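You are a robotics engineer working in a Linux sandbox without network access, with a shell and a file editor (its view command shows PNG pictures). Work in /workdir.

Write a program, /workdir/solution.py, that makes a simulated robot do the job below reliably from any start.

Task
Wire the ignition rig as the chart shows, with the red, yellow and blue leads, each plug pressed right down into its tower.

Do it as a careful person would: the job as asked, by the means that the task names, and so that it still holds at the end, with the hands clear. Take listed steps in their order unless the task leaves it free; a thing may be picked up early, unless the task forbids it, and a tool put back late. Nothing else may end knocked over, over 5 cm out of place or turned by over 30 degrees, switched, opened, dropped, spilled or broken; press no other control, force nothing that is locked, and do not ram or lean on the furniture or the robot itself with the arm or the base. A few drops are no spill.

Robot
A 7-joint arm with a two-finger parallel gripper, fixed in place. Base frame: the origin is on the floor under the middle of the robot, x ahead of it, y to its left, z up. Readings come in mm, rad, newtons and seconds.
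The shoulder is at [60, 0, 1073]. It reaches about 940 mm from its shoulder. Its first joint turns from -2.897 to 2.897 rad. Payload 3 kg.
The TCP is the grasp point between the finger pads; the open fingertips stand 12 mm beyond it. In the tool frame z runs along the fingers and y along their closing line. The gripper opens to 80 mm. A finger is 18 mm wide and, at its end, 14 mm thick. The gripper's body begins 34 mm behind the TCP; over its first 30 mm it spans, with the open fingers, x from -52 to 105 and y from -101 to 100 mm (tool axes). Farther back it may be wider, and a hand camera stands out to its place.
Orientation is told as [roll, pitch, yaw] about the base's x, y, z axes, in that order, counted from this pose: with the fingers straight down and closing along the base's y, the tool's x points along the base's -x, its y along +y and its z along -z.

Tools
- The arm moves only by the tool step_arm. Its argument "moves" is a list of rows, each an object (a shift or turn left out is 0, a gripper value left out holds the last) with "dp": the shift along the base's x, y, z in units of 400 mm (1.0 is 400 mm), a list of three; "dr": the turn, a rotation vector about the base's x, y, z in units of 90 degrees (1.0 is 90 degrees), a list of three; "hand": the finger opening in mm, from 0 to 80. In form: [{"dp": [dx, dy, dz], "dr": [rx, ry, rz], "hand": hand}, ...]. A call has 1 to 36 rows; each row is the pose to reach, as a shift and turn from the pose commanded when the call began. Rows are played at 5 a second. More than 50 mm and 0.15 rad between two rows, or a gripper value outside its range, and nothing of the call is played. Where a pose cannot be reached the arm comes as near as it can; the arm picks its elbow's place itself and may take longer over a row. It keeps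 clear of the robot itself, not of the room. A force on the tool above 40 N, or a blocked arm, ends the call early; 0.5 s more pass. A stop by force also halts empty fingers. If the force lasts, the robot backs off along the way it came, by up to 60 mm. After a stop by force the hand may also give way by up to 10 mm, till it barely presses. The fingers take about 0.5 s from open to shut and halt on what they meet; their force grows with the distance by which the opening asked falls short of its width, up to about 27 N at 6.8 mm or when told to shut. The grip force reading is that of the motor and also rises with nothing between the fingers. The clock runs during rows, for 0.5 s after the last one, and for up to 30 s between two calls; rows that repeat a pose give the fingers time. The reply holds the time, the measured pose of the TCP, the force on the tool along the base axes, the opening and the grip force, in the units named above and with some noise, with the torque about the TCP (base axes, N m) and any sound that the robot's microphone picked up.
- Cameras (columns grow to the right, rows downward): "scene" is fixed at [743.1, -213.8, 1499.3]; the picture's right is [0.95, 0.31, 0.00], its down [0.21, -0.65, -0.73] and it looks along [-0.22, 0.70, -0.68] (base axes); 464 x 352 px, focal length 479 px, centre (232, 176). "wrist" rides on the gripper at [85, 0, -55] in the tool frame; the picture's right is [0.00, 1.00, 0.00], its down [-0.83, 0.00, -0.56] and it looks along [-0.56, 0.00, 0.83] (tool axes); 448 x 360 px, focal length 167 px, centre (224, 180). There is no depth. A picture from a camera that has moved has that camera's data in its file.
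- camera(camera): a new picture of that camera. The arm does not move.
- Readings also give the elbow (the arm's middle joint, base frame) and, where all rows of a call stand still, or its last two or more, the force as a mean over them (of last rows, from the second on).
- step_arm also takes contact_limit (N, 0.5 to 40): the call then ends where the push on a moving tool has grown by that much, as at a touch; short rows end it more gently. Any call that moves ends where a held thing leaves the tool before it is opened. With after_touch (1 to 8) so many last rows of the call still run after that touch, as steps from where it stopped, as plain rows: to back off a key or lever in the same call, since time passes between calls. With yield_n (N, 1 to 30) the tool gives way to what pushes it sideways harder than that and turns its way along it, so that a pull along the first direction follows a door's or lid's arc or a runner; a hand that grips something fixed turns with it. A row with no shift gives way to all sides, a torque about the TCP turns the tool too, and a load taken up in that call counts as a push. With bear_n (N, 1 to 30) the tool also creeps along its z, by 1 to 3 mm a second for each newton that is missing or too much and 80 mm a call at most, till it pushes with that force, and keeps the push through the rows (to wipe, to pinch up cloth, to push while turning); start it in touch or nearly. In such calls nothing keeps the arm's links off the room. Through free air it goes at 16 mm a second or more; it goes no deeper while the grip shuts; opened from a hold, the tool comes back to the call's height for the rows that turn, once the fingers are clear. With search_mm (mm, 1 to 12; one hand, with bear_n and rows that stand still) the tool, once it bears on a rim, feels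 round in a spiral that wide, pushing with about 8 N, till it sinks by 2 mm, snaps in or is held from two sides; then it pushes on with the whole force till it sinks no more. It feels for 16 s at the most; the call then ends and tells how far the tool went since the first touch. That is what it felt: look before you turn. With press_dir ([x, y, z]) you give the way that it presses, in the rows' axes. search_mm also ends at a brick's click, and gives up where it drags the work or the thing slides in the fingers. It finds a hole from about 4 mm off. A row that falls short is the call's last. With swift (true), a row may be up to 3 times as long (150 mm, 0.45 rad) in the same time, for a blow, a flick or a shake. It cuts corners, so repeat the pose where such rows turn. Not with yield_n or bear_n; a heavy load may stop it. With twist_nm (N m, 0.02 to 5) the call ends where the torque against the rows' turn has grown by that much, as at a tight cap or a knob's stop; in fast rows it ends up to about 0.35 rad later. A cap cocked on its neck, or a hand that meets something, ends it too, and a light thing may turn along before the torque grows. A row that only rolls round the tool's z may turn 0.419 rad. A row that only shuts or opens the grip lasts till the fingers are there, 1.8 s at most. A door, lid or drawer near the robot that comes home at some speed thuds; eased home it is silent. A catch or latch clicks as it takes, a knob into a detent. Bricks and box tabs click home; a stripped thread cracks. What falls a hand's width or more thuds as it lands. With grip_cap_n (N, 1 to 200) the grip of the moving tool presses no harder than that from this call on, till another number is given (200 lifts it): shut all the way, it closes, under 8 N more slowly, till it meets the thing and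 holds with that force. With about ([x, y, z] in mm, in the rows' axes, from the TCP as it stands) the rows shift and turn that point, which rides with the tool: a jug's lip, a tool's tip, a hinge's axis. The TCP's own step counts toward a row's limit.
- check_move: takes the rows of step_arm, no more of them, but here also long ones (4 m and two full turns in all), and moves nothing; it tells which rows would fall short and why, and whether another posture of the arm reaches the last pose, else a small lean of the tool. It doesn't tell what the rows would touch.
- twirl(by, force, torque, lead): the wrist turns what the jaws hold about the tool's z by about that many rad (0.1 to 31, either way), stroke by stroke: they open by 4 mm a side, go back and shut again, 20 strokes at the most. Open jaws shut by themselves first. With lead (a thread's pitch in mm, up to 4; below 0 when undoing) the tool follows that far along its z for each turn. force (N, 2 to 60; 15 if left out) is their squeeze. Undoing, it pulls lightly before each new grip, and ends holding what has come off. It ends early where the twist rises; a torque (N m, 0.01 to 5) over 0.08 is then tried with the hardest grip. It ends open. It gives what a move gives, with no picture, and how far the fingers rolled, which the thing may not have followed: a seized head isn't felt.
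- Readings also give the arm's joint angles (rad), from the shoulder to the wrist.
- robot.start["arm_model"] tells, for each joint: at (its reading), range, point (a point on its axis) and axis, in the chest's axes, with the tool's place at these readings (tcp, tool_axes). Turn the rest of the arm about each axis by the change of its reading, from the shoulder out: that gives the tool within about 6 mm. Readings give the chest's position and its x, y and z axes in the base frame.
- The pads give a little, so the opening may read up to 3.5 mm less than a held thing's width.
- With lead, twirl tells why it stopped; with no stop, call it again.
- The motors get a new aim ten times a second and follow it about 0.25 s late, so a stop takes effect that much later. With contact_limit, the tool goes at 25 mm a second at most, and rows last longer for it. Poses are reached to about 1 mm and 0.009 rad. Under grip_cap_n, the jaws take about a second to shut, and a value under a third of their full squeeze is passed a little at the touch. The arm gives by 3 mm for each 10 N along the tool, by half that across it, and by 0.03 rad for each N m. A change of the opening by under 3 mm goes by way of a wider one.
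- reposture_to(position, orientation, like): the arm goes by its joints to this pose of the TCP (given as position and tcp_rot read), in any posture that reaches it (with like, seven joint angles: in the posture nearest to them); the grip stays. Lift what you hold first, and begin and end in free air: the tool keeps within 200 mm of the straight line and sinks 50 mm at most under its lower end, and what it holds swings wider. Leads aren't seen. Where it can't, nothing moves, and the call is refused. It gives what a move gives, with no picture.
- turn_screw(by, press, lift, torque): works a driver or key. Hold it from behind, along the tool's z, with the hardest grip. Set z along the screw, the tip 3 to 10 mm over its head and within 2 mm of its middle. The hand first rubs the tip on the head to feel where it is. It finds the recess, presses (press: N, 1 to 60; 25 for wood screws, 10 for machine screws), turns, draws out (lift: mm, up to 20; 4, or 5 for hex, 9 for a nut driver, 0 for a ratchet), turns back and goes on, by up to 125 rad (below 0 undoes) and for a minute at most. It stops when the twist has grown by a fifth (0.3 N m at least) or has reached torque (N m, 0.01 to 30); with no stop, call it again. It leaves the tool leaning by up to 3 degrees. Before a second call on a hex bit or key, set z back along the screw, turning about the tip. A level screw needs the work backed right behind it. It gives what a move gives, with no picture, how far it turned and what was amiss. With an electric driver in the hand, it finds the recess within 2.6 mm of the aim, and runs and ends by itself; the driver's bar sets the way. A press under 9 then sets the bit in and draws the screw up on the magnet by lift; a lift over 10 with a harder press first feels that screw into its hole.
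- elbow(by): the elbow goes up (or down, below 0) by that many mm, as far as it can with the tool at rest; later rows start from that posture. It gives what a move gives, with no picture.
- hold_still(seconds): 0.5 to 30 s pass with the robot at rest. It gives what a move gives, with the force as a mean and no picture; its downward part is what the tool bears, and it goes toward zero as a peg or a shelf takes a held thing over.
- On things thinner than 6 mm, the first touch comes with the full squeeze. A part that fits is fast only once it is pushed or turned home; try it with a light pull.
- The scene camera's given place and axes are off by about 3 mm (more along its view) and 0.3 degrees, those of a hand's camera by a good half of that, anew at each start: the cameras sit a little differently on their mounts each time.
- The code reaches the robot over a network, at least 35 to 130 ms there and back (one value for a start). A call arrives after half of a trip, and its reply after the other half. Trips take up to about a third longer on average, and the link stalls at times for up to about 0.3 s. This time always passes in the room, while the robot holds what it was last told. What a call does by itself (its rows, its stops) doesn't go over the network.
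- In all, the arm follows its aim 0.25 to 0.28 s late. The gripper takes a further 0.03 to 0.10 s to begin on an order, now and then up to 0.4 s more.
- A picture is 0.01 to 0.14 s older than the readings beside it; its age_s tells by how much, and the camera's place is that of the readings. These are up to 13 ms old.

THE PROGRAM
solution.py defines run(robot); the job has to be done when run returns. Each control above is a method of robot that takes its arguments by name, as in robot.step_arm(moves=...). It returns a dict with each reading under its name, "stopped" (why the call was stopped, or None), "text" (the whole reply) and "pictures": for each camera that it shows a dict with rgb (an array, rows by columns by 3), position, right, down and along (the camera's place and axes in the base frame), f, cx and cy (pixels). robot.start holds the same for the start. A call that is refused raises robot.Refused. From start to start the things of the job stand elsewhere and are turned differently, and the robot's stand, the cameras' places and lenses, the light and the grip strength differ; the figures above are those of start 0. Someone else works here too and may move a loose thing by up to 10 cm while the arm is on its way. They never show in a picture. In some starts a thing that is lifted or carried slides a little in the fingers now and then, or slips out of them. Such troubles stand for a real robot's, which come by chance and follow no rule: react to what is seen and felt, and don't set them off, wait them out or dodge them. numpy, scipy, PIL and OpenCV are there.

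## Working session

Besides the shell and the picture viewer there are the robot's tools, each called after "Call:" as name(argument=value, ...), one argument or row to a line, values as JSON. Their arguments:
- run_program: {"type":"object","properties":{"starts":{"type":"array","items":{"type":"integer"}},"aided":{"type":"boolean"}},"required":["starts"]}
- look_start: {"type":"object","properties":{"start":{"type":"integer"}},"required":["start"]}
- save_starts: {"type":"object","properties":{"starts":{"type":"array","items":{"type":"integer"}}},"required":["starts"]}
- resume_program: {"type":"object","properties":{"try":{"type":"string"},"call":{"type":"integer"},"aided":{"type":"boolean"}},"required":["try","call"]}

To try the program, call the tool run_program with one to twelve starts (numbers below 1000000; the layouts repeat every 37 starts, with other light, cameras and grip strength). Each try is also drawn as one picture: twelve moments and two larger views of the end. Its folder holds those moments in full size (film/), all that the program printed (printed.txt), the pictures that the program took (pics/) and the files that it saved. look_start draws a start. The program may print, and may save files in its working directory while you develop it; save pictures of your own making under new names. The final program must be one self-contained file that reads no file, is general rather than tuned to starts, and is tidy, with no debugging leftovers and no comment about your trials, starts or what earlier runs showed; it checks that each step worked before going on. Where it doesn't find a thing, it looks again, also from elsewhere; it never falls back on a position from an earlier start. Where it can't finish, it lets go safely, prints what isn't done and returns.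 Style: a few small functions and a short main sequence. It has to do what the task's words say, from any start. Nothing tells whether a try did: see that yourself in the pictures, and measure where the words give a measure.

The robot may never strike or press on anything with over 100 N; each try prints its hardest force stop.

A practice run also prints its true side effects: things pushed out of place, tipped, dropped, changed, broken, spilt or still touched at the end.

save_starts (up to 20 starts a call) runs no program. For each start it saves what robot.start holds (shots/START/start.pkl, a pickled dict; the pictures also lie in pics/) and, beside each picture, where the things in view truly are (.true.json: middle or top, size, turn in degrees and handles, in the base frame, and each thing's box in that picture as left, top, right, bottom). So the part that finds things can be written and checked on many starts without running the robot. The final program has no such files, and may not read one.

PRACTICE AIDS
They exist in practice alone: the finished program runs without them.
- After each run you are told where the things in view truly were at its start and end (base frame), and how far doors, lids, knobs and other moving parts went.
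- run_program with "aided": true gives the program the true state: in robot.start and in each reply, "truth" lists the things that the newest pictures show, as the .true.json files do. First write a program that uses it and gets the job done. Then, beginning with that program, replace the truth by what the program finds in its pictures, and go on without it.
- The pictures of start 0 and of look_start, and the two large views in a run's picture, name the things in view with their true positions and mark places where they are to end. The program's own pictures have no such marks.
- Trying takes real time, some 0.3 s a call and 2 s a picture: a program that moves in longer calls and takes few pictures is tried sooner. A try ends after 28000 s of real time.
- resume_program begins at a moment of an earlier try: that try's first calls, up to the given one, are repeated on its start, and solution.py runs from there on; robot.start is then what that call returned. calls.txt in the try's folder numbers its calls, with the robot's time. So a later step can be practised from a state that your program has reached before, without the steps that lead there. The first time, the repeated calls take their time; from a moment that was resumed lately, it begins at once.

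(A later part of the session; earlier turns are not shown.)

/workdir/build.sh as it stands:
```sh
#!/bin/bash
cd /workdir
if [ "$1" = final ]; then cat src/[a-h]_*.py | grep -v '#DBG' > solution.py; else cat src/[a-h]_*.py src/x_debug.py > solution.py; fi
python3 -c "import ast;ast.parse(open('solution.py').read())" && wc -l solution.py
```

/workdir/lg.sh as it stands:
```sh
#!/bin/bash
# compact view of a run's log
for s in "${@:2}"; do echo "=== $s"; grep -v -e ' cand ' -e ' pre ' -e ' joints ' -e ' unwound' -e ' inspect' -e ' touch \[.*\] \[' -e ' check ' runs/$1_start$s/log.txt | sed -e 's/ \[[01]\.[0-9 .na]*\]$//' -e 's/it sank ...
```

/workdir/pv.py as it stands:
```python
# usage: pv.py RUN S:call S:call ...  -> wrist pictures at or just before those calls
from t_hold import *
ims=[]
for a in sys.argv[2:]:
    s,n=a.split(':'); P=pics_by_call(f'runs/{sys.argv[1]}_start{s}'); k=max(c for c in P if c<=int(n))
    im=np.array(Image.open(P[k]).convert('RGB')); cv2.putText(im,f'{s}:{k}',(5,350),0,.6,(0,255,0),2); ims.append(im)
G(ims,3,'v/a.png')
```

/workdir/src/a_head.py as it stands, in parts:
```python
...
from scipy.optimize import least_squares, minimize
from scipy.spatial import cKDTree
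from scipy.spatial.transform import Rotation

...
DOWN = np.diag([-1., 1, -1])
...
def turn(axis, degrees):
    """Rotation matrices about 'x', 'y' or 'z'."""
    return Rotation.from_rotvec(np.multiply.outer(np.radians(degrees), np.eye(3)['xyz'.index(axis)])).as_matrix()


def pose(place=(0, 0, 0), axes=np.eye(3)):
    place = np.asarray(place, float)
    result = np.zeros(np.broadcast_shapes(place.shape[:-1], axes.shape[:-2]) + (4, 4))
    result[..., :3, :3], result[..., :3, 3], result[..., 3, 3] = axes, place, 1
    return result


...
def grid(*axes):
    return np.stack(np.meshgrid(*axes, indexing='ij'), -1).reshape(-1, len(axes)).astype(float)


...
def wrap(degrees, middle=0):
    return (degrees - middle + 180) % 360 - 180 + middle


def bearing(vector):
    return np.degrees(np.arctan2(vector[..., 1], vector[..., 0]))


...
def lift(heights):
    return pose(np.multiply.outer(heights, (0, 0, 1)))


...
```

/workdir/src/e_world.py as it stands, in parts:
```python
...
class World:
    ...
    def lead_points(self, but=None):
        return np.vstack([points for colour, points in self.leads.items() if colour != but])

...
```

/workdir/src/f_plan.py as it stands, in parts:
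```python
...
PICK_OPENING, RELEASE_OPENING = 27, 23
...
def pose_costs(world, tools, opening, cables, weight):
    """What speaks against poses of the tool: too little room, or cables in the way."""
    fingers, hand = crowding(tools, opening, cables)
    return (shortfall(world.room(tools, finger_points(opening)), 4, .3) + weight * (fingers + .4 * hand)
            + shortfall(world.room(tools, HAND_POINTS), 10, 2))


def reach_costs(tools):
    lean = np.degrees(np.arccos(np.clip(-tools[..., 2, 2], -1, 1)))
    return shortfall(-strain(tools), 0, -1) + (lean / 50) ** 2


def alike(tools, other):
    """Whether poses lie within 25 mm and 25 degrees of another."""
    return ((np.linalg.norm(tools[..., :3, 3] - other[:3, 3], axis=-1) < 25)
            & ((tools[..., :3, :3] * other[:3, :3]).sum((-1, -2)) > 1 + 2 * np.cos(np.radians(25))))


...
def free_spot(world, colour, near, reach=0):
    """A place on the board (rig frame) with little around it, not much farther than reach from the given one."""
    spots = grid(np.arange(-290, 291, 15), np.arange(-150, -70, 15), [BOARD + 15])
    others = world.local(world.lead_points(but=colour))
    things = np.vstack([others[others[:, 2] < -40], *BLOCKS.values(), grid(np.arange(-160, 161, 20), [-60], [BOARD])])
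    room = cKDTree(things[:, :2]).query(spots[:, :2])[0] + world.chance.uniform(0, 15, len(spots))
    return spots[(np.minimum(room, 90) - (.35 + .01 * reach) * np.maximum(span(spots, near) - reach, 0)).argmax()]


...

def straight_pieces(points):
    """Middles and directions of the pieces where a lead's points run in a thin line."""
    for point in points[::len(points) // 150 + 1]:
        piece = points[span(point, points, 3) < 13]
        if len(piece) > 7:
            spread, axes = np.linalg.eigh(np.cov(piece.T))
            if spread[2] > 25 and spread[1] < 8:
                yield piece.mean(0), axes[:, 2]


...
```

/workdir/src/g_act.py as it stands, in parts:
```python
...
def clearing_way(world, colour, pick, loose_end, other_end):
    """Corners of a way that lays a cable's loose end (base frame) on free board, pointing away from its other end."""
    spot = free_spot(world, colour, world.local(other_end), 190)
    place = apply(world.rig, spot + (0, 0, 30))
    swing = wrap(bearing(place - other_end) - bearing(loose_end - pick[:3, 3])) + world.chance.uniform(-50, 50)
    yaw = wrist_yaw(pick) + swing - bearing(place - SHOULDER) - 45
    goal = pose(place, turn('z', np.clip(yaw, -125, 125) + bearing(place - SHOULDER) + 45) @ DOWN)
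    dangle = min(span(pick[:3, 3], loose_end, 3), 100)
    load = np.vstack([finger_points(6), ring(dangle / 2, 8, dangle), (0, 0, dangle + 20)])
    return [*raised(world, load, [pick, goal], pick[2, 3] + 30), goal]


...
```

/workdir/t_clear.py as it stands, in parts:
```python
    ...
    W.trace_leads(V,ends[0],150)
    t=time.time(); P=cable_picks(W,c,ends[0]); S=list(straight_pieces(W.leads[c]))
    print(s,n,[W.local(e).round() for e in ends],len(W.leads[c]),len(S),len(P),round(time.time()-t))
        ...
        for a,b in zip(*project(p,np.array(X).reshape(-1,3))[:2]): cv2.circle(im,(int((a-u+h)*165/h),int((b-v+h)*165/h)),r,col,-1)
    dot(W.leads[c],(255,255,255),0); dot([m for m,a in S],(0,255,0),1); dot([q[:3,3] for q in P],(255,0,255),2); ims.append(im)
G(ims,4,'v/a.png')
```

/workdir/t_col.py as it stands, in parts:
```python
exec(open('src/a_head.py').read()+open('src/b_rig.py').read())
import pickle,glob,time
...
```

View /workdir/v/a.png

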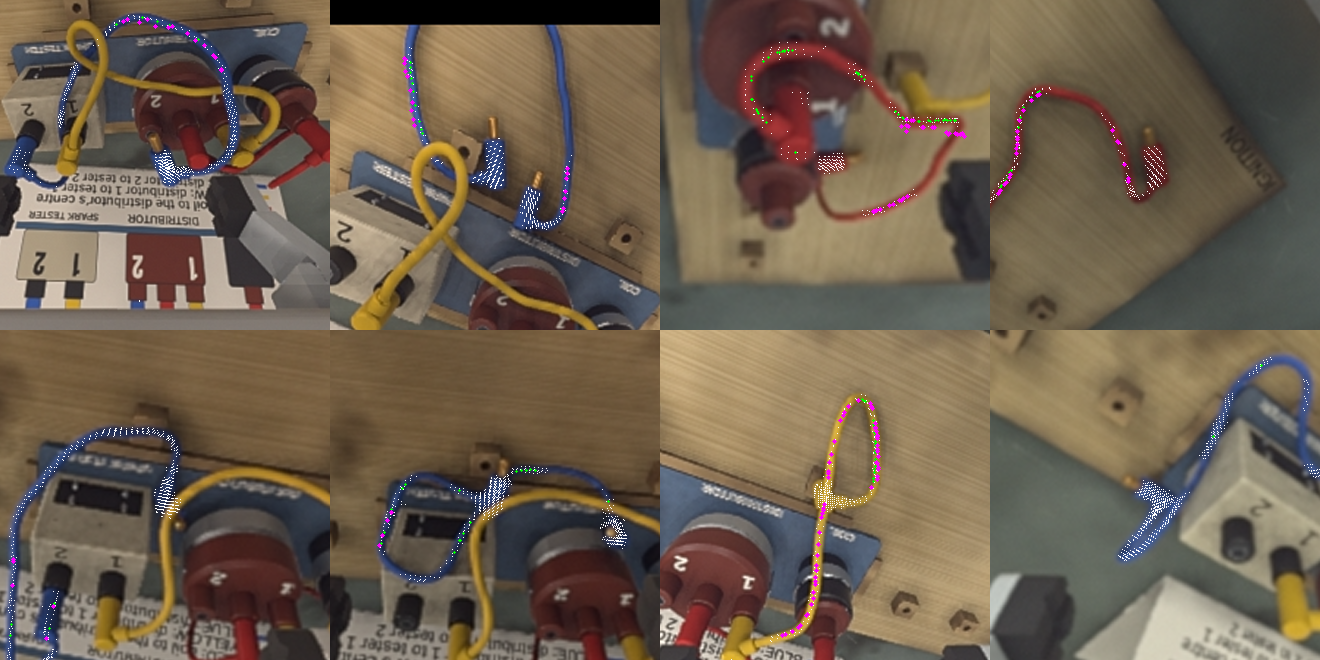

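```bash
cd /workdir; python3 - <<'E'
def sub(f,a,b,n=1):
    s=open('src/'+f).read(); assert s.count(a)>=1,(f,a); open('src/'+f,'w').write(s.replace(a,b,n))
def cut(f,a,b,new):
    s=open('src/'+f).read(); i=s.index(a); j=s.index(b,i) if b else len(s); open('src/'+f,'w').write(s[:i]+new+s[j:])
cut('f_plan.py','def straight_pieces(',None,'''def straight_pieces(points, end):
    """Where a lead's points run in a thin line: middle, direction and the length of lead from there to its end."""
    points = np.vstack([end, points[::len(points) // 1500 + 1]])
    gaps = cdist(points, points)
    lengths = dijkstra(np.where(gaps < 8, gaps, 3 * gaps - 16), indices=0)
    for k in range(0, len(points), len(points) // 200 + 1):
        piece = points[gaps[k] < 15]
        if len(piece) > 7:
            spread, axes = np.linalg.eigh(np.cov(piece.T))
            if spread[2] > 35 and spread[1] < .3 * spread[2]:
                yield piece.mean(0), axes[:, 2], lengths[k]


def cable_picks(world, colour, end):
    """Poses of the tool that take hold of a lead's cable not far from one end, the best first."""
    cables, options = world.lead_points(), []
    lean, yaw, back = grid([-30, -15, 0, 15, 30], [0, 180], [0, 5, 9.5, 11]).T
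    for middle, along, length in straight_pieces(world.leads[colour], end):
        tools = pose(middle, turn('z', bearing(along) + yaw) @ turn('y', lean) @ DOWN) @ lift(-back)
        others = cables[np.linalg.norm(np.cross(cables - middle, along), axis=1) > 7]
        cost = (pose_costs(world, tools, RELEASE_OPENING, others, .2) + reach_costs(tools) + .1 * back
                + abs(length - 55) / 12 + 6 * (tools[:, :3, 2] @ along) ** 2
                + sum(8 * alike(tools, failed) for failed in world.failed_picks))
        if np.isfinite(cost.min()) and 30 < length < 260:
            options.append((cost.min() + world.chance.uniform(0, 3), tools[cost.argmin()]))
    return [tool for _, tool in sorted(options, key=lambda option: option[0])]
''')
sub('a_head.py','from scipy.spatial import cKDTree\n','from scipy.sparse.csgraph import dijkstra\nfrom scipy.spatial.distance import cdist\n')
sub('f_plan.py',"cKDTree(things[:, :2]).query(spots[:, :2])[0]","cdist(spots[:, :2], things[:, :2]).min(1)")
E
sed -i 's/straight_pieces(W.leads\[c\])/straight_pieces(W.leads[c],ends[0])/; s/for m,a in S/for m,a,l in S/' t_clear.py; python3 t_clear.py; grep -c cKDTree src/*.py | grep -v ':0'; ./build.sh
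```

```text
8 386 [array([ 7., 11., 24.]), array([122.,   0.,  17.])] 552 41 23 1
       [array([-35., -27.,  34.]), array([-35., -27., 104.]), array([  10., -150.,  104.]), array([  10., -150.,  -55.])] -1.0 -92 [0. 0. 0.]
8 473 [array([ 51., -91., -88.]), array([ 14., -73., -86.])] 447 39 24 1
       [array([ 14., -81., -73.]), array([ 14., -81.,  17.]), array([-155., -150.,   17.]), array([-155., -150.,  -55.])] -0.87 -82 [0. 0. 0.]
24 165 [array([-171.,  -45.,  -92.]), array([-16.,   0.,  17.])] 276 58 8 1
       [array([-164.,  -74.,  -46.]), array([-164.,  -74.,  -16.]), array([-155., -135.,  -16.]), array([-155., -135.,  -55.])] -1.0 128 [0. 0. 0.]
24 205 [array([-257., -165.,  -92.]), array([-216.,   10.,  -66.])] 472 51 18 1
       [array([-242., -143.,  -57.]), array([-242., -143.,  -27.]), array([-290., -150.,  -27.]), array([-290., -150.,  -55.])] -0.87 34 [0. 0. 0.]
3 323 [array([ 51., -35., -82.]), array([122.,   0.,  17.])] 697 47 29 1
       [array([125., -93., -26.]), array([125., -93.,  84.]), array([ 130., -150.,   84.]), array([ 130., -150.,  -55.])] -0.87 163 [0. 0. 0.]
3 585 [array([ 64., -70., -72.]), array([-37., -48., -60.])] 647 28 5 0
       [array([145., -51., -27.]), array([145., -51., 123.]), array([-185., -150.,  123.]), array([-185., -150.,  -55.])] -0.87 69 [0. 0. 0.]
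1 226 [array([-78., -91., -64.]), array([-47.,   0.,  17.])] 366 93 89 1
       [array([ -72., -104.,  -27.]), array([ -72., -104.,    3.]), array([-155., -150.,    3.]), array([-155., -150.,  -55.])] -0.87 116 [0. 0. 0.]
22 348 [array([152.,  62., -87.]), array([ 73., -90., -64.])] 937 19 4 0
       [array([153.,  77., -26.]), array([153.,  77., 134.]), array([ -20., -150.,  134.]), array([ -20., -150.,  -55.])] -1.0 -28 [0.9 0.  0. ]
1457 solution.py
```

```bash
cd /workdir; python3 - <<'E'
def sub(f,a,b,n=1):
    s=open('src/'+f).read(); assert s.count(a)>=1,(f,a); open('src/'+f,'w').write(s.replace(a,b,n))
sub('g_act.py',"""    swing = wrap(bearing(place - other_end) - bearing(loose_end - pick[:3, 3])) + world.chance.uniform(-50, 50)
""","""    away = world.rig[:3, 0] * np.sign(world.rig[:3, 0] @ (place - other_end))
    swing = wrap(bearing(away) - bearing(loose_end - pick[:3, 3])) + world.chance.uniform(-50, 50)
""")
E
./build.sh
```

```text
1458 solution.py
```

Call:
run_program(
  starts=[8,24,3,0,6,7,10,19,26,12,13,14],
  aided=true,
)

```text
start 8: the program ran to its end; ended at 937 s after 425 calls; force stops 0; side effects: none; picture: runs/015_start8/film.png
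truly, at the start (base frame, mm): red lead middle [361.0, 632.0, 774.0]; red plug middle [386.0, 707.0, 778.0], turned 154.0 degrees; red plug middle [494.0, 629.0, 765.0], turned -148.0 degrees; yellow lead middle [409.0, 370.0, 770.0]; yellow plug middle [407.0, 459.0, 782.0], turned -134.0 degrees; yellow plug middle [515.0, 304.0, 776.0], turned 109.0 degrees; blue lead middle [707.0, 207.0, 765.0]; blue plug middle [733.0, 343.0, 778.0], turned -148.0 degrees; blue plug middle [781.0, 198.0, 762.0], turned -74.0 degrees; ignition board middle [474.0, 421.0, 756.0], turned -44.0 degrees; ignition rig middle [526.0, 475.0, 804.0], turned -44.0 degrees
truly, at the end (base frame, mm): red lead middle [471.0, 565.0, 841.0]; red plug middle [450.0, 554.0, 864.0], turned 10.0 degrees; red plug middle [516.0, 491.0, 864.0], turned 80.0 degrees; yellow lead middle [506.0, 435.0, 855.0]; yellow plug middle [581.0, 417.0, 864.0], turned -169.0 degrees; yellow plug middle [488.0, 507.0, 864.0], turned -178.0 degrees; blue lead middle [548.0, 440.0, 863.0]; blue plug middle [617.0, 394.0, 864.0], turned 55.0 degrees; blue plug middle [537.0, 468.0, 865.0], turned 104.0 degrees; ignition rig middle [526.0, 475.0, 804.0], turned -44.0 degrees; ignition board middle [474.0, 421.0, 756.0], turned -44.0 degrees
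seated 6 clock 936.9 calls 425 real 1092

start 24: the program ran to its end; ended at 920 s after 424 calls; force stops 0; side effects: none; picture: runs/015_start24/film.png
truly, at the start (base frame, mm): red lead middle [387.0, 467.0, 772.0]; red plug middle [392.0, 546.0, 778.0], turned -175.0 degrees; red plug middle [474.0, 506.0, 778.0], turned -52.0 degrees; yellow lead middle [453.0, 222.0, 770.0]; yellow plug middle [404.0, 318.0, 782.0], turned -138.0 degrees; yellow plug middle [535.0, 143.0, 776.0], turned 38.0 degrees; blue lead middle [771.0, 80.0, 765.0]; blue plug middle [726.0, 182.0, 778.0], turned -125.0 degrees; blue plug middle [792.0, 126.0, 778.0], turned -11.0 degrees; ignition rig middle [524.0, 323.0, 804.0], turned -49.0 degrees; ignition board middle [467.0, 274.0, 756.0], turned -49.0 degrees
truly, at the end (base frame, mm): red lead middle [489.0, 396.0, 844.0]; red plug middle [455.0, 409.0, 864.0], turned 14.0 degrees; red plug middle [518.0, 337.0, 864.0], turned 20.0 degrees; yellow lead middle [517.0, 278.0, 858.0]; yellow plug middle [574.0, 260.0, 864.0], turned -159.0 degrees; yellow plug middle [489.0, 359.0, 864.0], turned 171.0 degrees; blue lead middle [628.0, 299.0, 845.0]; blue plug middle [538.0, 310.0, 864.0], turned -28.0 degrees; blue plug middle [602.0, 235.0, 864.0], turned 111.0 degrees; ignition rig middle [524.0, 323.0, 804.0], turned -49.0 degrees; ignition board middle [467.0, 274.0, 756.0], turned -49.0 degrees
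seated 6 clock 919.9 calls 424 real 1064

start 3: the program ran to its end; ended at 1125 s after 489 calls; force stops 0; side effects: none; picture: runs/015_start3/film.png
truly, at the start (base frame, mm): red lead middle [360.0, 597.0, 768.0]; red plug middle [418.0, 663.0, 778.0], turned 76.0 degrees; red plug middle [413.0, 486.0, 778.0], turned -148.0 degrees; yellow lead middle [459.0, 328.0, 769.0]; yellow plug middle [395.0, 429.0, 778.0], turned -125.0 degrees; yellow plug middle [573.0, 239.0, 776.0], turned 90.0 degrees; blue lead middle [784.0, 167.0, 776.0]; blue plug middle [794.0, 322.0, 766.0], turned -74.0 degrees; blue plug middle [825.0, 135.0, 761.0], turned -101.0 degrees; ignition rig middle [585.0, 397.0, 804.0], turned -45.0 degrees; ignition board middle [532.0, 344.0, 756.0], turned -45.0 degrees
truly, at the end (base frame, mm): red lead middle [574.0, 473.0, 827.0]; red plug middle [510.0, 477.0, 864.0], turned 10.0 degrees; red plug middle [576.0, 413.0, 864.0], turned 67.0 degrees; yellow lead middle [531.0, 356.0, 852.0]; yellow plug middle [547.0, 430.0, 864.0], turned -177.0 degrees; yellow plug middle [639.0, 340.0, 864.0], turned -177.0 degrees; blue lead middle [628.0, 316.0, 875.0]; blue plug middle [672.0, 316.0, 864.0], turned 86.0 degrees; blue plug middle [599.0, 384.0, 864.0], turned -43.0 degrees; ignition rig middle [585.0, 398.0, 804.0], turned -45.0 degrees; ignition board middle [532.0, 344.0, 756.0], turned -45.0 degrees
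seated 6 clock 1125.4 calls 489 real 1303

start 0: the program ran to its end; ended at 2414 s after 1258 calls; force stops 0; side effects: none; picture: runs/015_start0/film.png
truly, at the start (base frame, mm): red lead middle [599.0, 649.0, 783.0]; red plug middle [532.0, 693.0, 753.0], turned -34.0 degrees; red plug middle [508.0, 630.0, 763.0], turned 24.0 degrees; yellow lead middle [477.0, 348.0, 772.0]; yellow plug middle [406.0, 474.0, 778.0], turned -61.0 degrees; yellow plug middle [588.0, 328.0, 782.0], turned -139.0 degrees; blue lead middle [780.0, 306.0, 778.0]; blue plug middle [761.0, 433.0, 762.0], turned -165.0 degrees; blue plug middle [816.0, 282.0, 772.0], turned 2.0 degrees
truly, at the end (base frame, mm): red lead middle [599.0, 649.0, 783.0]; red plug middle [532.0, 693.0, 753.0], turned -34.0 degrees; red plug middle [508.0, 630.0, 763.0], turned 24.0 degrees; yellow lead middle [567.0, 388.0, 842.0]; yellow plug middle [575.0, 478.0, 864.0], turned -129.0 degrees; yellow plug middle [659.0, 382.0, 864.0], turned -146.0 degrees; blue lead middle [604.0, 321.0, 848.0]; blue plug middle [614.0, 433.0, 864.0], turned -151.0 degrees; blue plug middle [686.0, 352.0, 864.0], turned -142.0 degrees; ignition rig middle [608.0, 446.0, 804.0], turned -49.0 degrees; ignition board middle [552.0, 396.0, 756.0], turned -49.0 degrees
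Not done: the plug for coil is not seated.
Not done: the plug for distributor centre is not seated.
seated 4 clock 2414.0 calls 1258 real 1774

start 6: the program ran to its end; ended at 2488 s after 1179 calls; force stops 0; side effects: none; picture: runs/015_start6/film.png
truly, at the start (base frame, mm): red lead middle [549.0, -284.0, 767.0]; red plug middle [645.0, -248.0, 763.0], turned -83.0 degrees; red plug middle [561.0, -376.0, 782.0], turned 134.0 degrees; yellow lead middle [397.0, -353.0, 777.0]; yellow plug middle [431.0, -299.0, 761.0], turned 72.0 degrees; yellow plug middle [339.0, -497.0, 769.0], turned 64.0 degrees; blue lead middle [196.0, -667.0, 769.0]; blue plug middle [285.0, -708.0, 778.0], turned -170.0 degrees; blue plug middle [243.0, -740.0, 778.0], turned 114.0 degrees; ignition board middle [352.0, -471.0, 756.0], turned -135.0 degrees; ignition rig middle [405.0, -524.0, 804.0], turned -135.0 degrees
truly, at the end (base frame, mm): red lead middle [481.0, -472.0, 827.0]; red plug middle [420.0, -514.0, 864.0], turned -29.0 degrees; red plug middle [485.0, -449.0, 864.0], turned -81.0 degrees; yellow lead middle [399.0, -490.0, 857.0]; yellow plug middle [438.0, -486.0, 864.0], turned 92.0 degrees; yellow plug middle [346.0, -577.0, 864.0], turned 110.0 degrees; blue lead middle [383.0, -601.0, 853.0]; blue plug middle [399.0, -534.0, 864.0], turned -9.0 degrees; blue plug middle [323.0, -611.0, 864.0], turned -15.0 degrees; ignition rig middle [405.0, -523.0, 804.0], turned -135.0 degrees; ignition board middle [352.0, -471.0, 756.0], turned -135.0 degrees
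seated 6 clock 2488.0 calls 1179 real 2154

start 7: the program crashed; ended at 1404 s after 683 calls; force stops 1, the hardest at 40 N; side effects: none; picture: runs/015_start7/film.png
truly, at the start (base frame, mm): red lead middle [622.0, 470.0, 766.0]; red plug middle [596.0, 575.0, 759.0], turned -107.0 degrees; red plug middle [684.0, 492.0, 763.0], turned 21.0 degrees; yellow lead middle [529.0, 219.0, 758.0]; yellow plug middle [546.0, 350.0, 767.0], turned 101.0 degrees; yellow plug middle [541.0, 74.0, 768.0], turned -145.0 degrees; blue lead middle [774.0, -30.0, 752.0]; blue plug middle [735.0, 68.0, 760.0], turned 62.0 degrees; blue plug middle [735.0, -127.0, 760.0], turned -73.0 degrees; ignition board middle [572.0, 201.0, 756.0], turned -90.0 degrees; ignition rig middle [647.0, 201.0, 804.0], turned -90.0 degrees
truly, at the end (base frame, mm): red lead middle [693.0, 267.0, 826.0]; red plug middle [650.0, 311.0, 864.0], turned -32.0 degrees; red plug middle [651.0, 218.0, 864.0], turned 10.0 degrees; yellow lead middle [604.0, 157.0, 860.0]; yellow plug middle [646.0, 252.0, 864.0], turned 107.0 degrees; yellow plug middle [649.0, 114.0, 869.0], turned -66.0 degrees; blue lead middle [774.0, -30.0, 752.0]; blue plug middle [735.0, 68.0, 760.0], turned 62.0 degrees; blue plug middle [735.0, -127.0, 760.0], turned -74.0 degrees; ignition rig middle [647.0, 201.0, 804.0], turned -90.0 degrees; ignition board middle [572.0, 201.0, 756.0], turned -90.0 degrees; wiring chart middle [891.0, 298.0, 873.0], turned -95.0 degrees
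Traceback (most recent call last):
  File "solution.py", line 1391, in run
    wire(arm, world)
    ~~~~^^^^^^^^^^^^
  File "solution.py", line 1382, in wire
    advance(arm, world, colour, steps[colour] - 1)
    ~~~~~~~^^^^^^^^^^^^^^^^^^^^^^^^^^^^^^^^^^^^^^^
  File "solution.py", line 1341, in advance
    if carry_out(arm, world, plan, views) if plan else free_an_end(arm, world, colour, towers, loose):
       ~~~~~~~~~^^^^^^^^^^^^^^^^^^^^^^^^^
  File "solution.py", line 1318, in carry_out
    transfer(arm, world, plan)
    ~~~~~~~~^^^^^^^^^^^^^^^^^^
  File "solution.py", line 1229, in transfer
    press_down(arm, world, job.holder)
    ~~~~~~~~~~^^^^^^^^^^^^^^^^^^^^^^^^
  File "solution.py", line 1199, in press_down
    touched = not arm.move(lift(-5) @ tool, step=3, contact_limit=6)
                  ~~~~~~~~^^^^^^^^^^^^^^^^^^^^^^^^^^^^^^^^^^^^^^^^^^
  File "solution.py", line 588, in move
    return all(self.play(poses[i:i + 36], **options) for i in range(0, len(poses), 36))
  File "solution.py", line 588, in <genexpr>
    return all(self.play(poses[i:i + 36], **options) for i in range(0, len(poses), 36))
               ~~~~~~~~~^^^^^^^^^^^^^^^^^^^^^^^^^^^^
  File "solution.py", line 580, in play
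    self.reading = self.robot.step_arm(moves=rows, **options)
                   ~~~~~~~~~~~~~~~~~~~^^^^^^^^^^^^^^^^^^^^^^^
  File "solution.py", line 1450, in call
    r = getattr(robot, name)(**k)
Refused: row 1 steps farther than a row can; nothing moved

start 10: the program ran to its end; ended at 2481 s after 1213 calls; force stops 0; side effects: none; picture: runs/015_start10/film.png
truly, at the start (base frame, mm): red lead middle [449.0, 689.0, 762.0]; red plug middle [438.0, 757.0, 760.0], turned -50.0 degrees; red plug middle [512.0, 688.0, 761.0], turned 68.0 degrees; yellow lead middle [490.0, 368.0, 758.0]; yellow plug middle [402.0, 452.0, 766.0], turned 133.0 degrees; yellow plug middle [571.0, 269.0, 776.0], turned -29.0 degrees; blue lead middle [767.0, 299.0, 764.0]; blue plug middle [808.0, 389.0, 765.0], turned -89.0 degrees; blue plug middle [846.0, 346.0, 761.0], turned -159.0 degrees; ignition board middle [551.0, 396.0, 756.0], turned -45.0 degrees; ignition rig middle [604.0, 449.0, 804.0], turned -45.0 degrees
truly, at the end (base frame, mm): red lead middle [548.0, 521.0, 825.0]; red plug middle [594.0, 465.0, 864.0], turned 67.0 degrees; red plug middle [529.0, 530.0, 864.0], turned 12.0 degrees; yellow lead middle [612.0, 439.0, 892.0]; yellow plug middle [666.0, 393.0, 864.0], turned 33.0 degrees; yellow plug middle [569.0, 487.0, 864.0], turned 108.0 degrees; blue lead middle [655.0, 305.0, 794.0]; blue plug middle [640.0, 414.0, 867.0], turned -83.0 degrees; blue plug middle [761.0, 299.0, 782.0], turned -111.0 degrees; ignition rig middle [604.0, 449.0, 804.0], turned -45.0 degrees; ignition board middle [551.0, 396.0, 756.0], turned -45.0 degrees
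Not done: the plug for distributor 2 is not seated.
Not done: the plug for tester 2 is not seated.
seated 4 clock 2480.7 calls 1213 real 2168

start 19: the program ran to its end; ended at 1702 s after 784 calls; force stops 0; side effects: none; picture: runs/015_start19/film.png
truly, at the start (base frame, mm): red lead middle [267.0, 577.0, 775.0]; red plug middle [265.0, 688.0, 778.0], turned -16.0 degrees; red plug middle [343.0, 571.0, 782.0], turned -131.0 degrees; yellow lead middle [446.0, 342.0, 762.0]; yellow plug middle [313.0, 419.0, 768.0], turned 9.0 degrees; yellow plug middle [534.0, 298.0, 765.0], turned -20.0 degrees; blue lead middle [678.0, 308.0, 770.0]; blue plug middle [667.0, 397.0, 776.0], turned 90.0 degrees; blue plug middle [783.0, 250.0, 778.0], turned -106.0 degrees; ignition rig middle [501.0, 425.0, 804.0], turned -42.0 degrees; ignition board middle [451.0, 369.0, 756.0], turned -42.0 degrees
truly, at the end (base frame, mm): red lead middle [448.0, 498.0, 833.0]; red plug middle [491.0, 439.0, 864.0], turned 60.0 degrees; red plug middle [422.0, 501.0, 864.0], turned 15.0 degrees; yellow lead middle [541.0, 400.0, 855.0]; yellow plug middle [558.0, 368.0, 864.0], turned -148.0 degrees; yellow plug middle [467.0, 453.0, 864.0], turned -72.0 degrees; blue lead middle [535.0, 380.0, 855.0]; blue plug middle [517.0, 415.0, 864.0], turned 1.0 degrees; blue plug middle [594.0, 348.0, 864.0], turned 72.0 degrees; ignition rig middle [501.0, 425.0, 804.0], turned -42.0 degrees; ignition board middle [451.0, 369.0, 756.0], turned -42.0 degrees; wiring chart middle [620.0, 630.0, 873.0], turned -43.0 degrees
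seated 6 clock 1702.3 calls 784 real 1756

start 26: the program ran to its end; ended at 1191 s after 540 calls; force stops 0; side effects: none; picture: runs/015_start26/film.png
truly, at the start (base frame, mm): red lead middle [276.0, 647.0, 770.0]; red plug middle [329.0, 739.0, 778.0], turned -128.0 degrees; red plug middle [359.0, 691.0, 778.0], turned -130.0 degrees; yellow lead middle [317.0, 428.0, 777.0]; yellow plug middle [280.0, 490.0, 763.0], turned 100.0 degrees; yellow plug middle [423.0, 341.0, 768.0], turned 178.0 degrees; blue lead middle [678.0, 329.0, 768.0]; blue plug middle [605.0, 408.0, 778.0], turned -93.0 degrees; blue plug middle [703.0, 432.0, 765.0], turned -52.0 degrees
truly, at the end (base frame, mm): red lead middle [398.0, 607.0, 826.0]; red plug middle [444.0, 545.0, 864.0], turned 63.0 degrees; red plug middle [377.0, 609.0, 864.0], turned 27.0 degrees; yellow lead middle [417.0, 508.0, 830.0]; yellow plug middle [415.0, 563.0, 864.0], turned 173.0 degrees; yellow plug middle [508.0, 470.0, 864.0], turned -148.0 degrees; blue lead middle [565.0, 540.0, 828.0]; blue plug middle [543.0, 449.0, 864.0], turned 66.0 degrees; blue plug middle [469.0, 520.0, 864.0], turned 13.0 degrees; ignition rig middle [453.0, 529.0, 804.0], turned -44.0 degrees; ignition board middle [401.0, 475.0, 756.0], turned -44.0 degrees
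seated 6 clock 1190.7 calls 540 real 1274

start 12: the program ran to its end; ended at 1885 s after 872 calls; force stops 0; side effects: none; picture: runs/015_start12/film.png
truly, at the start (base frame, mm): red lead middle [389.0, 566.0, 767.0]; red plug middle [384.0, 646.0, 778.0], turned -155.0 degrees; red plug middle [528.0, 594.0, 758.0], turned 180.0 degrees; yellow lead middle [490.0, 338.0, 768.0]; yellow plug middle [424.0, 437.0, 778.0], turned -167.0 degrees; yellow plug middle [587.0, 292.0, 778.0], turned -73.0 degrees; blue lead middle [812.0, 212.0, 772.0]; blue plug middle [841.0, 264.0, 769.0], turned -122.0 degrees; blue plug middle [866.0, 231.0, 761.0], turned 78.0 degrees; ignition board middle [558.0, 328.0, 756.0], turned -43.0 degrees
truly, at the end (base frame, mm): red lead middle [592.0, 501.0, 849.0]; red plug middle [533.0, 461.0, 864.0], turned 18.0 degrees; red plug middle [600.0, 397.0, 864.0], turned 62.0 degrees; yellow lead middle [594.0, 349.0, 824.0]; yellow plug middle [576.0, 410.0, 864.0], turned -86.0 degrees; yellow plug middle [665.0, 324.0, 864.0], turned -159.0 degrees; blue lead middle [698.0, 306.0, 854.0]; blue plug middle [625.0, 371.0, 864.0], turned -7.0 degrees; blue plug middle [700.0, 303.0, 864.0], turned 65.0 degrees; ignition rig middle [609.0, 382.0, 804.0], turned -43.0 degrees; ignition board middle [558.0, 328.0, 756.0], turned -43.0 degrees
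seated 6 clock 1884.8 calls 872 real 1779

start 13: the program ran to its end; ended at 1910 s after 892 calls; force stops 0; side effects: none; picture: runs/015_start13/film.png
truly, at the start (base frame, mm): red lead middle [226.0, 637.0, 771.0]; red plug middle [206.0, 694.0, 778.0], turned -167.0 degrees; red plug middle [338.0, 621.0, 778.0], turned 82.0 degrees; yellow lead middle [435.0, 371.0, 771.0]; yellow plug middle [359.0, 484.0, 782.0], turned -133.0 degrees; yellow plug middle [515.0, 316.0, 778.0], turned -47.0 degrees; blue lead middle [599.0, 310.0, 778.0]; blue plug middle [609.0, 388.0, 768.0], turned -132.0 degrees; blue plug middle [713.0, 354.0, 763.0], turned -170.0 degrees; ignition rig middle [478.0, 498.0, 804.0], turned -45.0 degrees; ignition board middle [425.0, 445.0, 756.0], turned -45.0 degrees
truly, at the end (base frame, mm): red lead middle [487.0, 599.0, 830.0]; red plug middle [470.0, 513.0, 864.0], turned 42.0 degrees; red plug middle [403.0, 578.0, 864.0], turned 4.0 degrees; yellow lead middle [477.0, 447.0, 830.0]; yellow plug middle [441.0, 529.0, 864.0], turned -142.0 degrees; yellow plug middle [532.0, 438.0, 864.0], turned -137.0 degrees; blue lead middle [524.0, 433.0, 859.0]; blue plug middle [493.0, 488.0, 864.0], turned -6.0 degrees; blue plug middle [566.0, 417.0, 864.0], turned 67.0 degrees; ignition rig middle [478.0, 499.0, 804.0], turned -45.0 degrees; ignition board middle [425.0, 445.0, 756.0], turned -45.0 degrees
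seated 6 clock 1909.5 calls 892 real 1774

start 14: the program ran to its end; ended at 1543 s after 702 calls; force stops 0; side effects: none; picture: runs/015_start14/film.png
truly, at the start (base frame, mm): red lead middle [339.0, 668.0, 773.0]; red plug middle [384.0, 744.0, 753.0], turned -129.0 degrees; red plug middle [431.0, 666.0, 770.0], turned 140.0 degrees; yellow lead middle [420.0, 346.0, 772.0]; yellow plug middle [398.0, 463.0, 782.0], turned -135.0 degrees; yellow plug middle [545.0, 270.0, 778.0], turned 162.0 degrees; blue lead middle [738.0, 270.0, 770.0]; blue plug middle [673.0, 328.0, 782.0], turned -135.0 degrees; blue plug middle [755.0, 347.0, 778.0], turned 1.0 degrees
truly, at the end (base frame, mm): red lead middle [470.0, 524.0, 851.0]; red plug middle [509.0, 490.0, 864.0], turned 48.0 degrees; red plug middle [442.0, 557.0, 864.0], turned 33.0 degrees; yellow lead middle [521.0, 404.0, 854.0]; yellow plug middle [571.0, 416.0, 864.0], turned -154.0 degrees; yellow plug middle [484.0, 505.0, 864.0], turned -86.0 degrees; blue lead middle [629.0, 443.0, 821.0]; blue plug middle [605.0, 394.0, 864.0], turned 62.0 degrees; blue plug middle [532.0, 465.0, 864.0], turned 2.0 degrees; ignition rig middle [517.0, 476.0, 804.0], turned -45.0 degrees; ignition board middle [465.0, 423.0, 756.0], turned -45.0 degrees
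seated 6 clock 1542.5 calls 702 real 1548
```

```bash
cd /workdir; cat > sm.sh <<'E'
#!/bin/bash
# very compact view: plans, troubles, clears
for s in "${@:2}"; do ./lg.sh $1 $s | awk '/===/ || /TROUBLE/ || / plan / || / clear / || /thumb.*False/ || /!.*(reach|left|passed)/ || / touch / || /wiggle.*True/' | sed -e 's/ tcp \[[^]]*\]//' -e 's/None//' -e 's/block /b/' -e 's/ end \[[^]]*\]//' -e 's/TROUBLE the /!! /' -e 's/picklean/pl/' -e 's/outlet/o/' -e 's/ plan//' -e 's/out of reach, approached as far as the arm can: row [0-9]* (row [0-9]*://' -e 's/(1 is at the shoulder)//' -e 's/yellow/Y/; s/red/R/; s/blue/B/; s/cost //; s/from //' | cut -c1-120; done
E
chmod +x sm.sh; ./lg.sh 015 0 | head -14; grep -c 'can not be taken' runs/015_start0/log.txt; ./sm.sh 015 7 10
```

```text
=== 0
19 rig [607.7 446.5 855 311.3] [-3 -0.5 2 ] 0.86 0.71
34 options [] 42 2
49 TROUBLE the red lead can not be taken
63 options [] 42 2
78 TROUBLE the red lead can not be taken
92 options [] 44 2
107 TROUBLE the red lead can not be taken
121 options [] 42 2
136 TROUBLE the red lead can not be taken
151 options [] 46 2
166 TROUBLE the red lead can not be taken
180 options [] 50 2
195 TROUBLE the red lead can not be taken
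28
=== 7
43 R ->b-214 19.1 [-379 -52 -90] spin -180 lean 0 pl 33 o 120 turn 138
86 R ->dcentre 2.8 [-309 45 -70] spin 0 lean 30 pl 36 o 100 turn -134
137 R ->coil 9.6 [-207 10 -69] spin -4 lean 45 pl 10 o 50 turn -141
145 !! plug did not come with the fingers
181 R ->coil 1.6 [-215 10 -66] spin -180 lean 30 pl 31 o 60 turn 46
232 Y ->b75 10.0 [ 125 -109 -79] spin -3 lean 0 pl 53 o -70 turn 6
286 Y ->t1 27.6 [-186 -96 -84] spin -35 lean 45 pl 40 o -90 turn -2
306 thumb t1 False -4.3 [-0 -0 -0]
344 Y ->d1 10.9 [ -81 -238 -81] spin -175 lean 15 pl 41 o -30 turn 97
347 ! [' joint 6 at its end ; short by 2.0 mm and 0.052 rad)'] [ 1 0 -1]
347 !! arm fell short of the lead
383 Y ->d1 10.3 [ -81 -237 -81] spin 5 lean 15 pl 40 o -140 turn -13
434 Y ->t1 27.4 [ 77 -88 -64] spin -105 lean 45 pl 43 o -110 turn -107
439 touch [ 2.2 -1 -10.6]
441 !! fingers met something beside the lead
477 Y ->t1 35.3 [ 77 -89 -64] spin -105 lean 45 pl 42 o -100 turn -97
482 touch [-0.5 -1 -4.6]
484 !! fingers met something beside the lead
527 clear Y way [array([ 82., -128., -64]), array([-155., -150., -24]), array([-155., -150., -55])] turn 111
571 Y ->t1 33.4 [-151 -198 -91] spin -42 lean 90 pl 5 o -50 turn 102
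579 !! plug did not come with the fingers
616 Y ->t1 48.9 [ -90 -213 -90] spin -44 lean 90 pl 20 o -50 turn 82
622 ! in row 1: the force on the tool passed its limit at 40 N (the readings are after the stop) [] [-1 0 0]
624 !! plug did not come with the fingers
661 Y ->t1 32.3 [ -44 -179 -91] spin -78 lean 90 pl 3 o -10 turn 55
681 ! [' joint 5 at its end ; short by 6.0 mm and 0.122 rad)'] [-0 -0 -0]
682 ! [' joint 5 at its end ; short by 3.0 mm and 0.052 rad)'] [-0 -0 0]
=== 10
43 R ->b-214 4.5 [-230 101 -86] spin 0 lean 30 pl 34 o 60 turn -44
84 R ->b-214 HANG 35.1 [-215 12 -65] spin 0 lean 30 pl 27 o 140 turn 81
128 R ->dcentre 5.9 [-288 -86 -78] spin 0 lean 30 pl 31 o 100 turn 20
186 R ->coil 1.1 [-215 12 -65] spin -180 lean 15 pl 11 o 60 turn 207
237 Y ->d1 38.7 [ 100 -158 -79] spin -250 lean 90 pl 34 o 140 turn 154
297 Y ->t1 4.1 [ 14 -93 -79] spin -182 lean 45 pl 26 o 80 turn 190
371 clear B way [array([224., 76., -76]), array([250., -75., -36]), array([250., -75., -55])] turn -59
376 touch [ 3.6 2.8 -4.2]
378 !! fingers met something beside the lead
421 clear B way [array([209., 77., -86]), array([220., -75., -6]), array([220., -75., -55])] turn -18
470 !! B lead can not be taken
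511 !! B lead can not be taken
553 !! B lead can not be taken
594 !! B lead can not be taken
637 clear B way [array([269., -20., -82]), array([250., -75., -12]), array([250., -75., -55])] turn -7
682 B ->t2 46.9 [302 -64 -92] spin 88 lean 75 pl 15 o -110 turn -273
742 B t2->d2 19.6 [122 0 17] spin -180 lean 0 pl 1 o 40 turn 145
799 clear B way [array([101., 58., 15]), array([ -20., -150., 165]), array([ -20., -150., -55])] turn 155
857 B d2->b214 HANG 54.3 [15 0 18] spin -180 lean 0 pl 1 o -130 turn -86
862 touch [ 1 -1.1 -14.6]
864 !! fingers met something beside the lead
901 B ->t2 41.2 [ 42 -20 -2] spin 15 lean 90 pl 46 o -40 turn -297
909 !! plug did not come with the fingers
952 clear B way [array([ 39., -66., 36]), array([ -5., -150., 66]), array([ -5., -150., -55])] turn 106
1009 clear B way [array([ 36., -85., 38]), array([ -20., -150., 68]), array([ -20., -150., -55])] turn 74
1054 B d2->b214 HANG 61.7 [15 -0 18] spin -180 lean 30 pl 30 o -60 turn -8
1109 B ->d2 12.4 [ 40 -13 20] spin -180 lean 45 pl 58 o -20 turn -6
1117 !! plug did not come with the fingers
1154 B ->d2 11.0 [46 -4 19] spin -180 lean 0 pl 46 o 40 turn 84
1157 !! plug is not where it was seen
1193 B ->d2 14.0 [44 -2 17] spin 10 lean 15 pl 48 o 30 turn 66
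1197 !! plug is not where it was seen
```

```bash
cd /workdir; python3 pv.py 015 0:28 0:34 0:43
```

```text
(no output)
```

View /workdir/v/a.png

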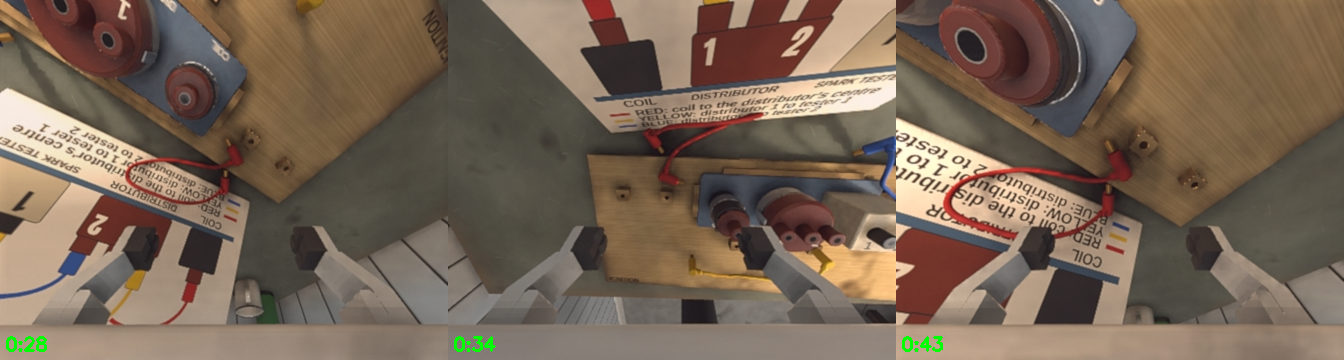

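```bash
cd /workdir; ./sm.sh 015 6 12 13 19 14 3 26 | cut -c1-100; python3 pv.py 015 10:350 10:666 10:726 10:786 10:939 10:1100
```

```text
=== 6
44 R ->dcentre 0.2 [-368 -28 -84] spin 0 lean 15 pl 16 o 100 turn 46
94 R ->coil 1.5 [-213 12 -66] spin -180 lean 30 pl 28 o 60 turn 62
145 Y ->t1 37.9 [-176 -133 -92] spin -84 lean 60 pl 30 o -110 turn 50
205 Y t1->d1 18.3 [82 1 18] spin 0 lean 15 pl 17 o -140 turn -23
262 clear Y way [array([ 49., -32., 2]), array([-155., -150., 142]), array([-155., -150., -55])] tur
314 clear Y way [array([ -4., -211., -76]), array([-155., -150., -36]), array([-155., -150., -55])] 
377 clear Y way [array([-140., -160., -77]), array([-155., -150., -27]), array([-155., -150., -55])]
440 clear Y way [array([-145., -159., -81]), array([-155., -150., -41]), array([-155., -150., -55])]
502 clear Y way [array([-122., -160., -59]), array([-155., -150., -9]), array([-155., -150., -55])] 
553 clear Y way [array([-121., -140., -76]), array([-155., -150., -16]), array([-155., -150., -55])]
610 Y d1->b214 HANG 46.1 [-47 -1 18] spin 0 lean 15 pl 15 o -160 turn -1
666 Y ->d1 37.7 [ 196 -189 -91] spin 37 lean 90 pl 2 o -150 turn 79
753 Y d1->b-75 HANG 73.3 [-47 0 16] spin 0 lean 15 pl 13 o 50 turn -137
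833 Y ->b75 HANG 46.8 [-77 -90 -64] spin 0 lean 15 pl 23 o 110 turn 54
888 Y ->t1 24.8 [ 243 -109 -80] spin -50 lean 45 pl 14 o -110 turn 158
940 Y t1->d1 2.1 [81 -1 17] spin 0 lean 0 pl 1 o -130 turn -20
991 Y ->t1 0.2 [ 73 -89 -64] spin 0 lean 15 pl 14 o -120 turn 125
1043 B ->b290 9.7 [270 42 -69] spin -180 lean 15 pl 15 o -130 turn -22
1096 B ->d2 9.5 [234 45 -75] spin 15 lean 30 pl 11 o 130 turn 175
1149 B ->t2 0.2 [296 12 -65] spin 0 lean 15 pl 13 o 120 turn -18
=== 12
43 R ->b-290 4.9 [-346 22 -69] spin 0 lean 15 pl 12 o -90 turn 12
84 R ->b-214 HANG 33.4 [-296 9 -65] spin 0 lean 15 pl 10 o 140 turn -107
128 R ->coil 28.1 [-356 -135 -86] spin -66 lean 75 pl 7 o -130 turn 154
149 thumb coil False -5.3 [ 1 -0 1]
174 R ->b-214 HANG 35.3 [-217 10 -65] spin 0 lean 15 pl 18 o 120 turn -32
216 R ->dcentre 5.8 [-344 -109 -76] spin 0 lean 15 pl 37 o 100 turn 29
266 R ->coil 0.3 [-212 11 -65] spin 0 lean 15 pl 10 o 60 turn 51
316 Y ->b75 4.4 [ 35 -84 -69] spin -180 lean 15 pl 20 o -70 turn -23
370 Y ->d1 3.6 [-160 -64 -71] spin -180 lean 15 pl 29 o -30 turn 85
421 Y ->t1 2.0 [ 77 -88 -64] spin -180 lean 30 pl 32 o -120 turn -63
478 clear B way [array([266., 44., -70]), array([ 235., -105., -20]), array([ 235., -105., -55])] tu
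523 B ->t2 34.7 [221 -90 -88] spin -256 lean 60 pl 14 o 60 turn 47
532 !! plug did not come with the fingers
574 clear B way [array([254., -50., -82]), array([ 190., -135., -32]), array([ 190., -135., -55])] t
634 clear B way [array([248., -58., -77]), array([ 175., -150., -17]), array([ 175., -150., -55])] t
678 B ->b290 25.8 [249 -38 -88] spin -247 lean 60 pl 14 o 130 turn 8
732 B ->t2 21.9 [188 -69 -82] spin -255 lean 60 pl 13 o 60 turn 82
752 thumb t2 False -4.7 [-0 0 1]
789 B ->d2 9.2 [236 33 -68] spin -180 lean 15 pl 21 o 40 turn 122
841 B ->t2 0.2 [294 11 -65] spin 0 lean 15 pl 16 o 110 turn 52
=== 13
43 R ->b-214 4.8 [-183 -15 -69] spin 0 lean 15 pl 20 o 140 turn 10
85 R ->dcentre 1.6 [-338 -47 -70] spin -180 lean 15 pl 26 o 90 turn 206
137 R ->coil 8.0 [-216 8 -65] spin -165 lean 15 pl 8 o 60 turn 139
189 Y ->d1 3.9 [ 152 -103 -69] spin -180 lean 30 pl 32 o -150 turn -145
246 clear Y way [array([-51., -36., 39]), array([-155., -150., 149]), array([-155., -150., -55])] tu
296 clear Y way [array([-34., -96., -52]), array([-155., -150., 18]), array([-155., -150., -55])] tu
347 clear Y way [array([-184., -141., -80]), array([-155., -150., -20]), array([-155., -150., -55])]
401 Y d1->b214 HANG 48.6 [-47 0 17] spin 0 lean 15 pl 15 o -130 turn 21
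418 !! plug did not go in
479 Y ->d1 34.6 [ 206 -215 -90] spin -62 lean 90 pl 5 o -50 turn 222
557 clear Y way [array([ 46., -134., -53]), array([-155., -150., -13]), array([-155., -150., -55])] 
603 Y ->t1 19.1 [ -12 -185 -85] spin -8 lean 60 pl 47 o -150 turn 197
656 B ->b290 27.2 [266 69 -88] spin -240 lean 60 pl 14 o -150 turn -7
711 B ->d2 12.8 [197 -3 -69] spin -180 lean 30 pl 38 o 30 turn 120
763 Y t1->t1 8.4 [81 -0 18] spin -180 lean 15 pl 16 o -100 turn -124
768 touch [ -0.1 -1.9 -25.7]
770 !! fingers met something beside the lead
807 Y t1->t1 13.2 [82 1 17] spin -180 lean 45 pl 45 o -100 turn -120
860 B ->t2 0.2 [296 12 -65] spin 0 lean 15 pl 14 o 110 turn -48
=== 19
43 R ->dcentre 0.2 [-355 39 -69] spin 0 lean 15 pl 14 o 100 turn 75
93 R ->coil 1.8 [-213 12 -65] spin -180 lean 30 pl 26 o 60 turn 56
144 Y ->b-75 6.5 [-140 -126 -78] spin 2 lean 30 pl 27 o 60 turn -10
198 Y ->t1 28.8 [178 -75 -76] spin -101 lean 45 pl 24 o -110 turn -106
213 wiggle [True, False]
218 !! plug did not go in
255 Y ->b75 HANG 37.7 [-76 -87 -65] spin 0 lean 30 pl 27 o 120 turn 38
310 Y ->b75 HANG 40.7 [ 73 -89 -65] spin 0 lean 30 pl 27 o 110 turn -19
365 Y ->t1 31.2 [306 -23 -85] spin -114 lean 45 pl 25 o -100 turn -88
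425 Y t1->d1 1.9 [82 0 16] spin -180 lean 15 pl 17 o -30 turn 76
476 Y ->t1 0.6 [ 75 -86 -66] spin 0 lean 30 pl 27 o -110 turn 175
528 B ->b214 5.4 [327 58 -69] spin -180 lean 0 pl 3 o -140 turn -77
587 clear B way [array([158., 66., -77]), array([ 130., -150., 63]), array([ 130., -150., -55])] tur
633 B ->t2 25.6 [ 94 -146 -91] spin -79 lean 60 pl 24 o 160 turn -33
692 B t2->d2 6.8 [123 -0 17] spin 0 lean 30 pl 33 o 30 turn -121
751 B ->t2 2.4 [215 8 -65] spin -15 lean 30 pl 26 o 110 turn -137
=== 14
44 R ->b-214 11.4 [-195 78 -78] spin -249 lean 45 pl 12 o 130 turn -51
86 R ->b-214 HANG 34.4 [-214 13 -62] spin 0 lean 15 pl 14 o -60 turn 168
156 R ->b-214 HANG 43.2 [-213 10 -65] spin 0 lean 45 pl 46 o -170 turn -61
200 R ->b-214 3.7 [-280 -5 -72] spin 0 lean 0 pl 27 o -130 turn -20
241 R ->dcentre 9.0 [-319 -107 -81] spin 57 lean 45 pl 16 o 90 turn 61
292 R ->coil 1.4 [-215 12 -65] spin -180 lean 0 pl 7 o 60 turn 122
309 ! in row 4: the held thing left the tool []
312 thumb coil False -4.9
356 clear R way [array([-61., 81., -55]), array([-140., -135., 65]), array([-140., -135., -55])] tur
401 R ->coil 22.6 [ -90 -174 -84] spin -252 lean 90 pl 36 o 80 turn -13
461 Y ->d1 3.9 [ 169 -124 -69] spin 0 lean 15 pl 19 o -140 turn 14
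518 clear Y way [array([-118., -99., -65]), array([-155., -150., 15]), array([-155., -150., -55])] t
562 Y ->t1 26.6 [-273 -56 -87] spin -89 lean 60 pl 13 o -110 turn -44
621 B ->d2 0.5 [256 73 -69] spin 0 lean 15 pl 13 o 30 turn -18
671 B ->t2 0.2 [217 8 -65] spin 0 lean 15 pl 17 o 110 turn 92
=== 3
43 R ->b-214 3.0 [-183 -54 -69] spin 0 lean 15 pl 17 o -130 turn -27
58 wiggle [True, False]
62 !! plug did not go in
87 R ->b-214 3.2 [-320 69 -71] spin 0 lean 15 pl 15 o 50 turn -62
128 R ->dcentre 4.5 [-254 -122 -73] spin 0 lean 0 pl 34 o 100 turn -107
187 R ->coil 1.5 [-213 8 -64] spin -180 lean 30 pl 23 o 60 turn 128
239 Y ->b75 2.9 [ 105 -122 -70] spin 0 lean 30 pl 16 o 120 turn -9
293 Y ->d1 10.7 [-177 -111 -73] spin 0 lean 0 pl 33 o -130 turn -55
344 Y ->t1 2.5 [ 77 -87 -65] spin -15 lean 30 pl 29 o -130 turn 99
397 B ->t2 37.9 [203 99 -84] spin -113 lean 75 pl 15 o 100 turn -241
457 B ->d2 16.8 [176 -47 -83] spin 9 lean 45 pl 28 o 10 turn -235
=== 26
44 R ->b-214 2.4 [-180 56 -69] spin -180 lean 0 pl 2 o -140 turn -55
85 R ->dcentre 14.6 [-231 43 -69] spin -210 lean 30 pl 33 o 100 turn 231
136 R ->coil 2.1 [-215 12 -65] spin -180 lean 15 pl 17 o 70 turn 76
188 Y ->b75 22.4 [ 110 -149 -87] spin 1 lean 75 pl 19 o -120 turn -30
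242 Y ->t1 23.6 [-149 -122 -81] spin -58 lean 60 pl 14 o -100 turn 106
302 Y t1->d1 2.0 [82 0 17] spin 0 lean 15 pl 15 o -140 turn -35
353 Y ->t1 0.8 [ 77 -90 -65] spin 0 lean 15 pl 19 o -110 turn -22
404 B ->b214 7.1 [190 22 -69] spin -180 lean 30 pl 30 o -30 turn 17
458 B ->d2 2.2 [239 88 -83] spin 0 lean 30 pl 27 o 30 turn 19
509 B ->t2 4.9 [217 10 -65] spin 0 lean 15 pl 15 o 110 turn 29
```

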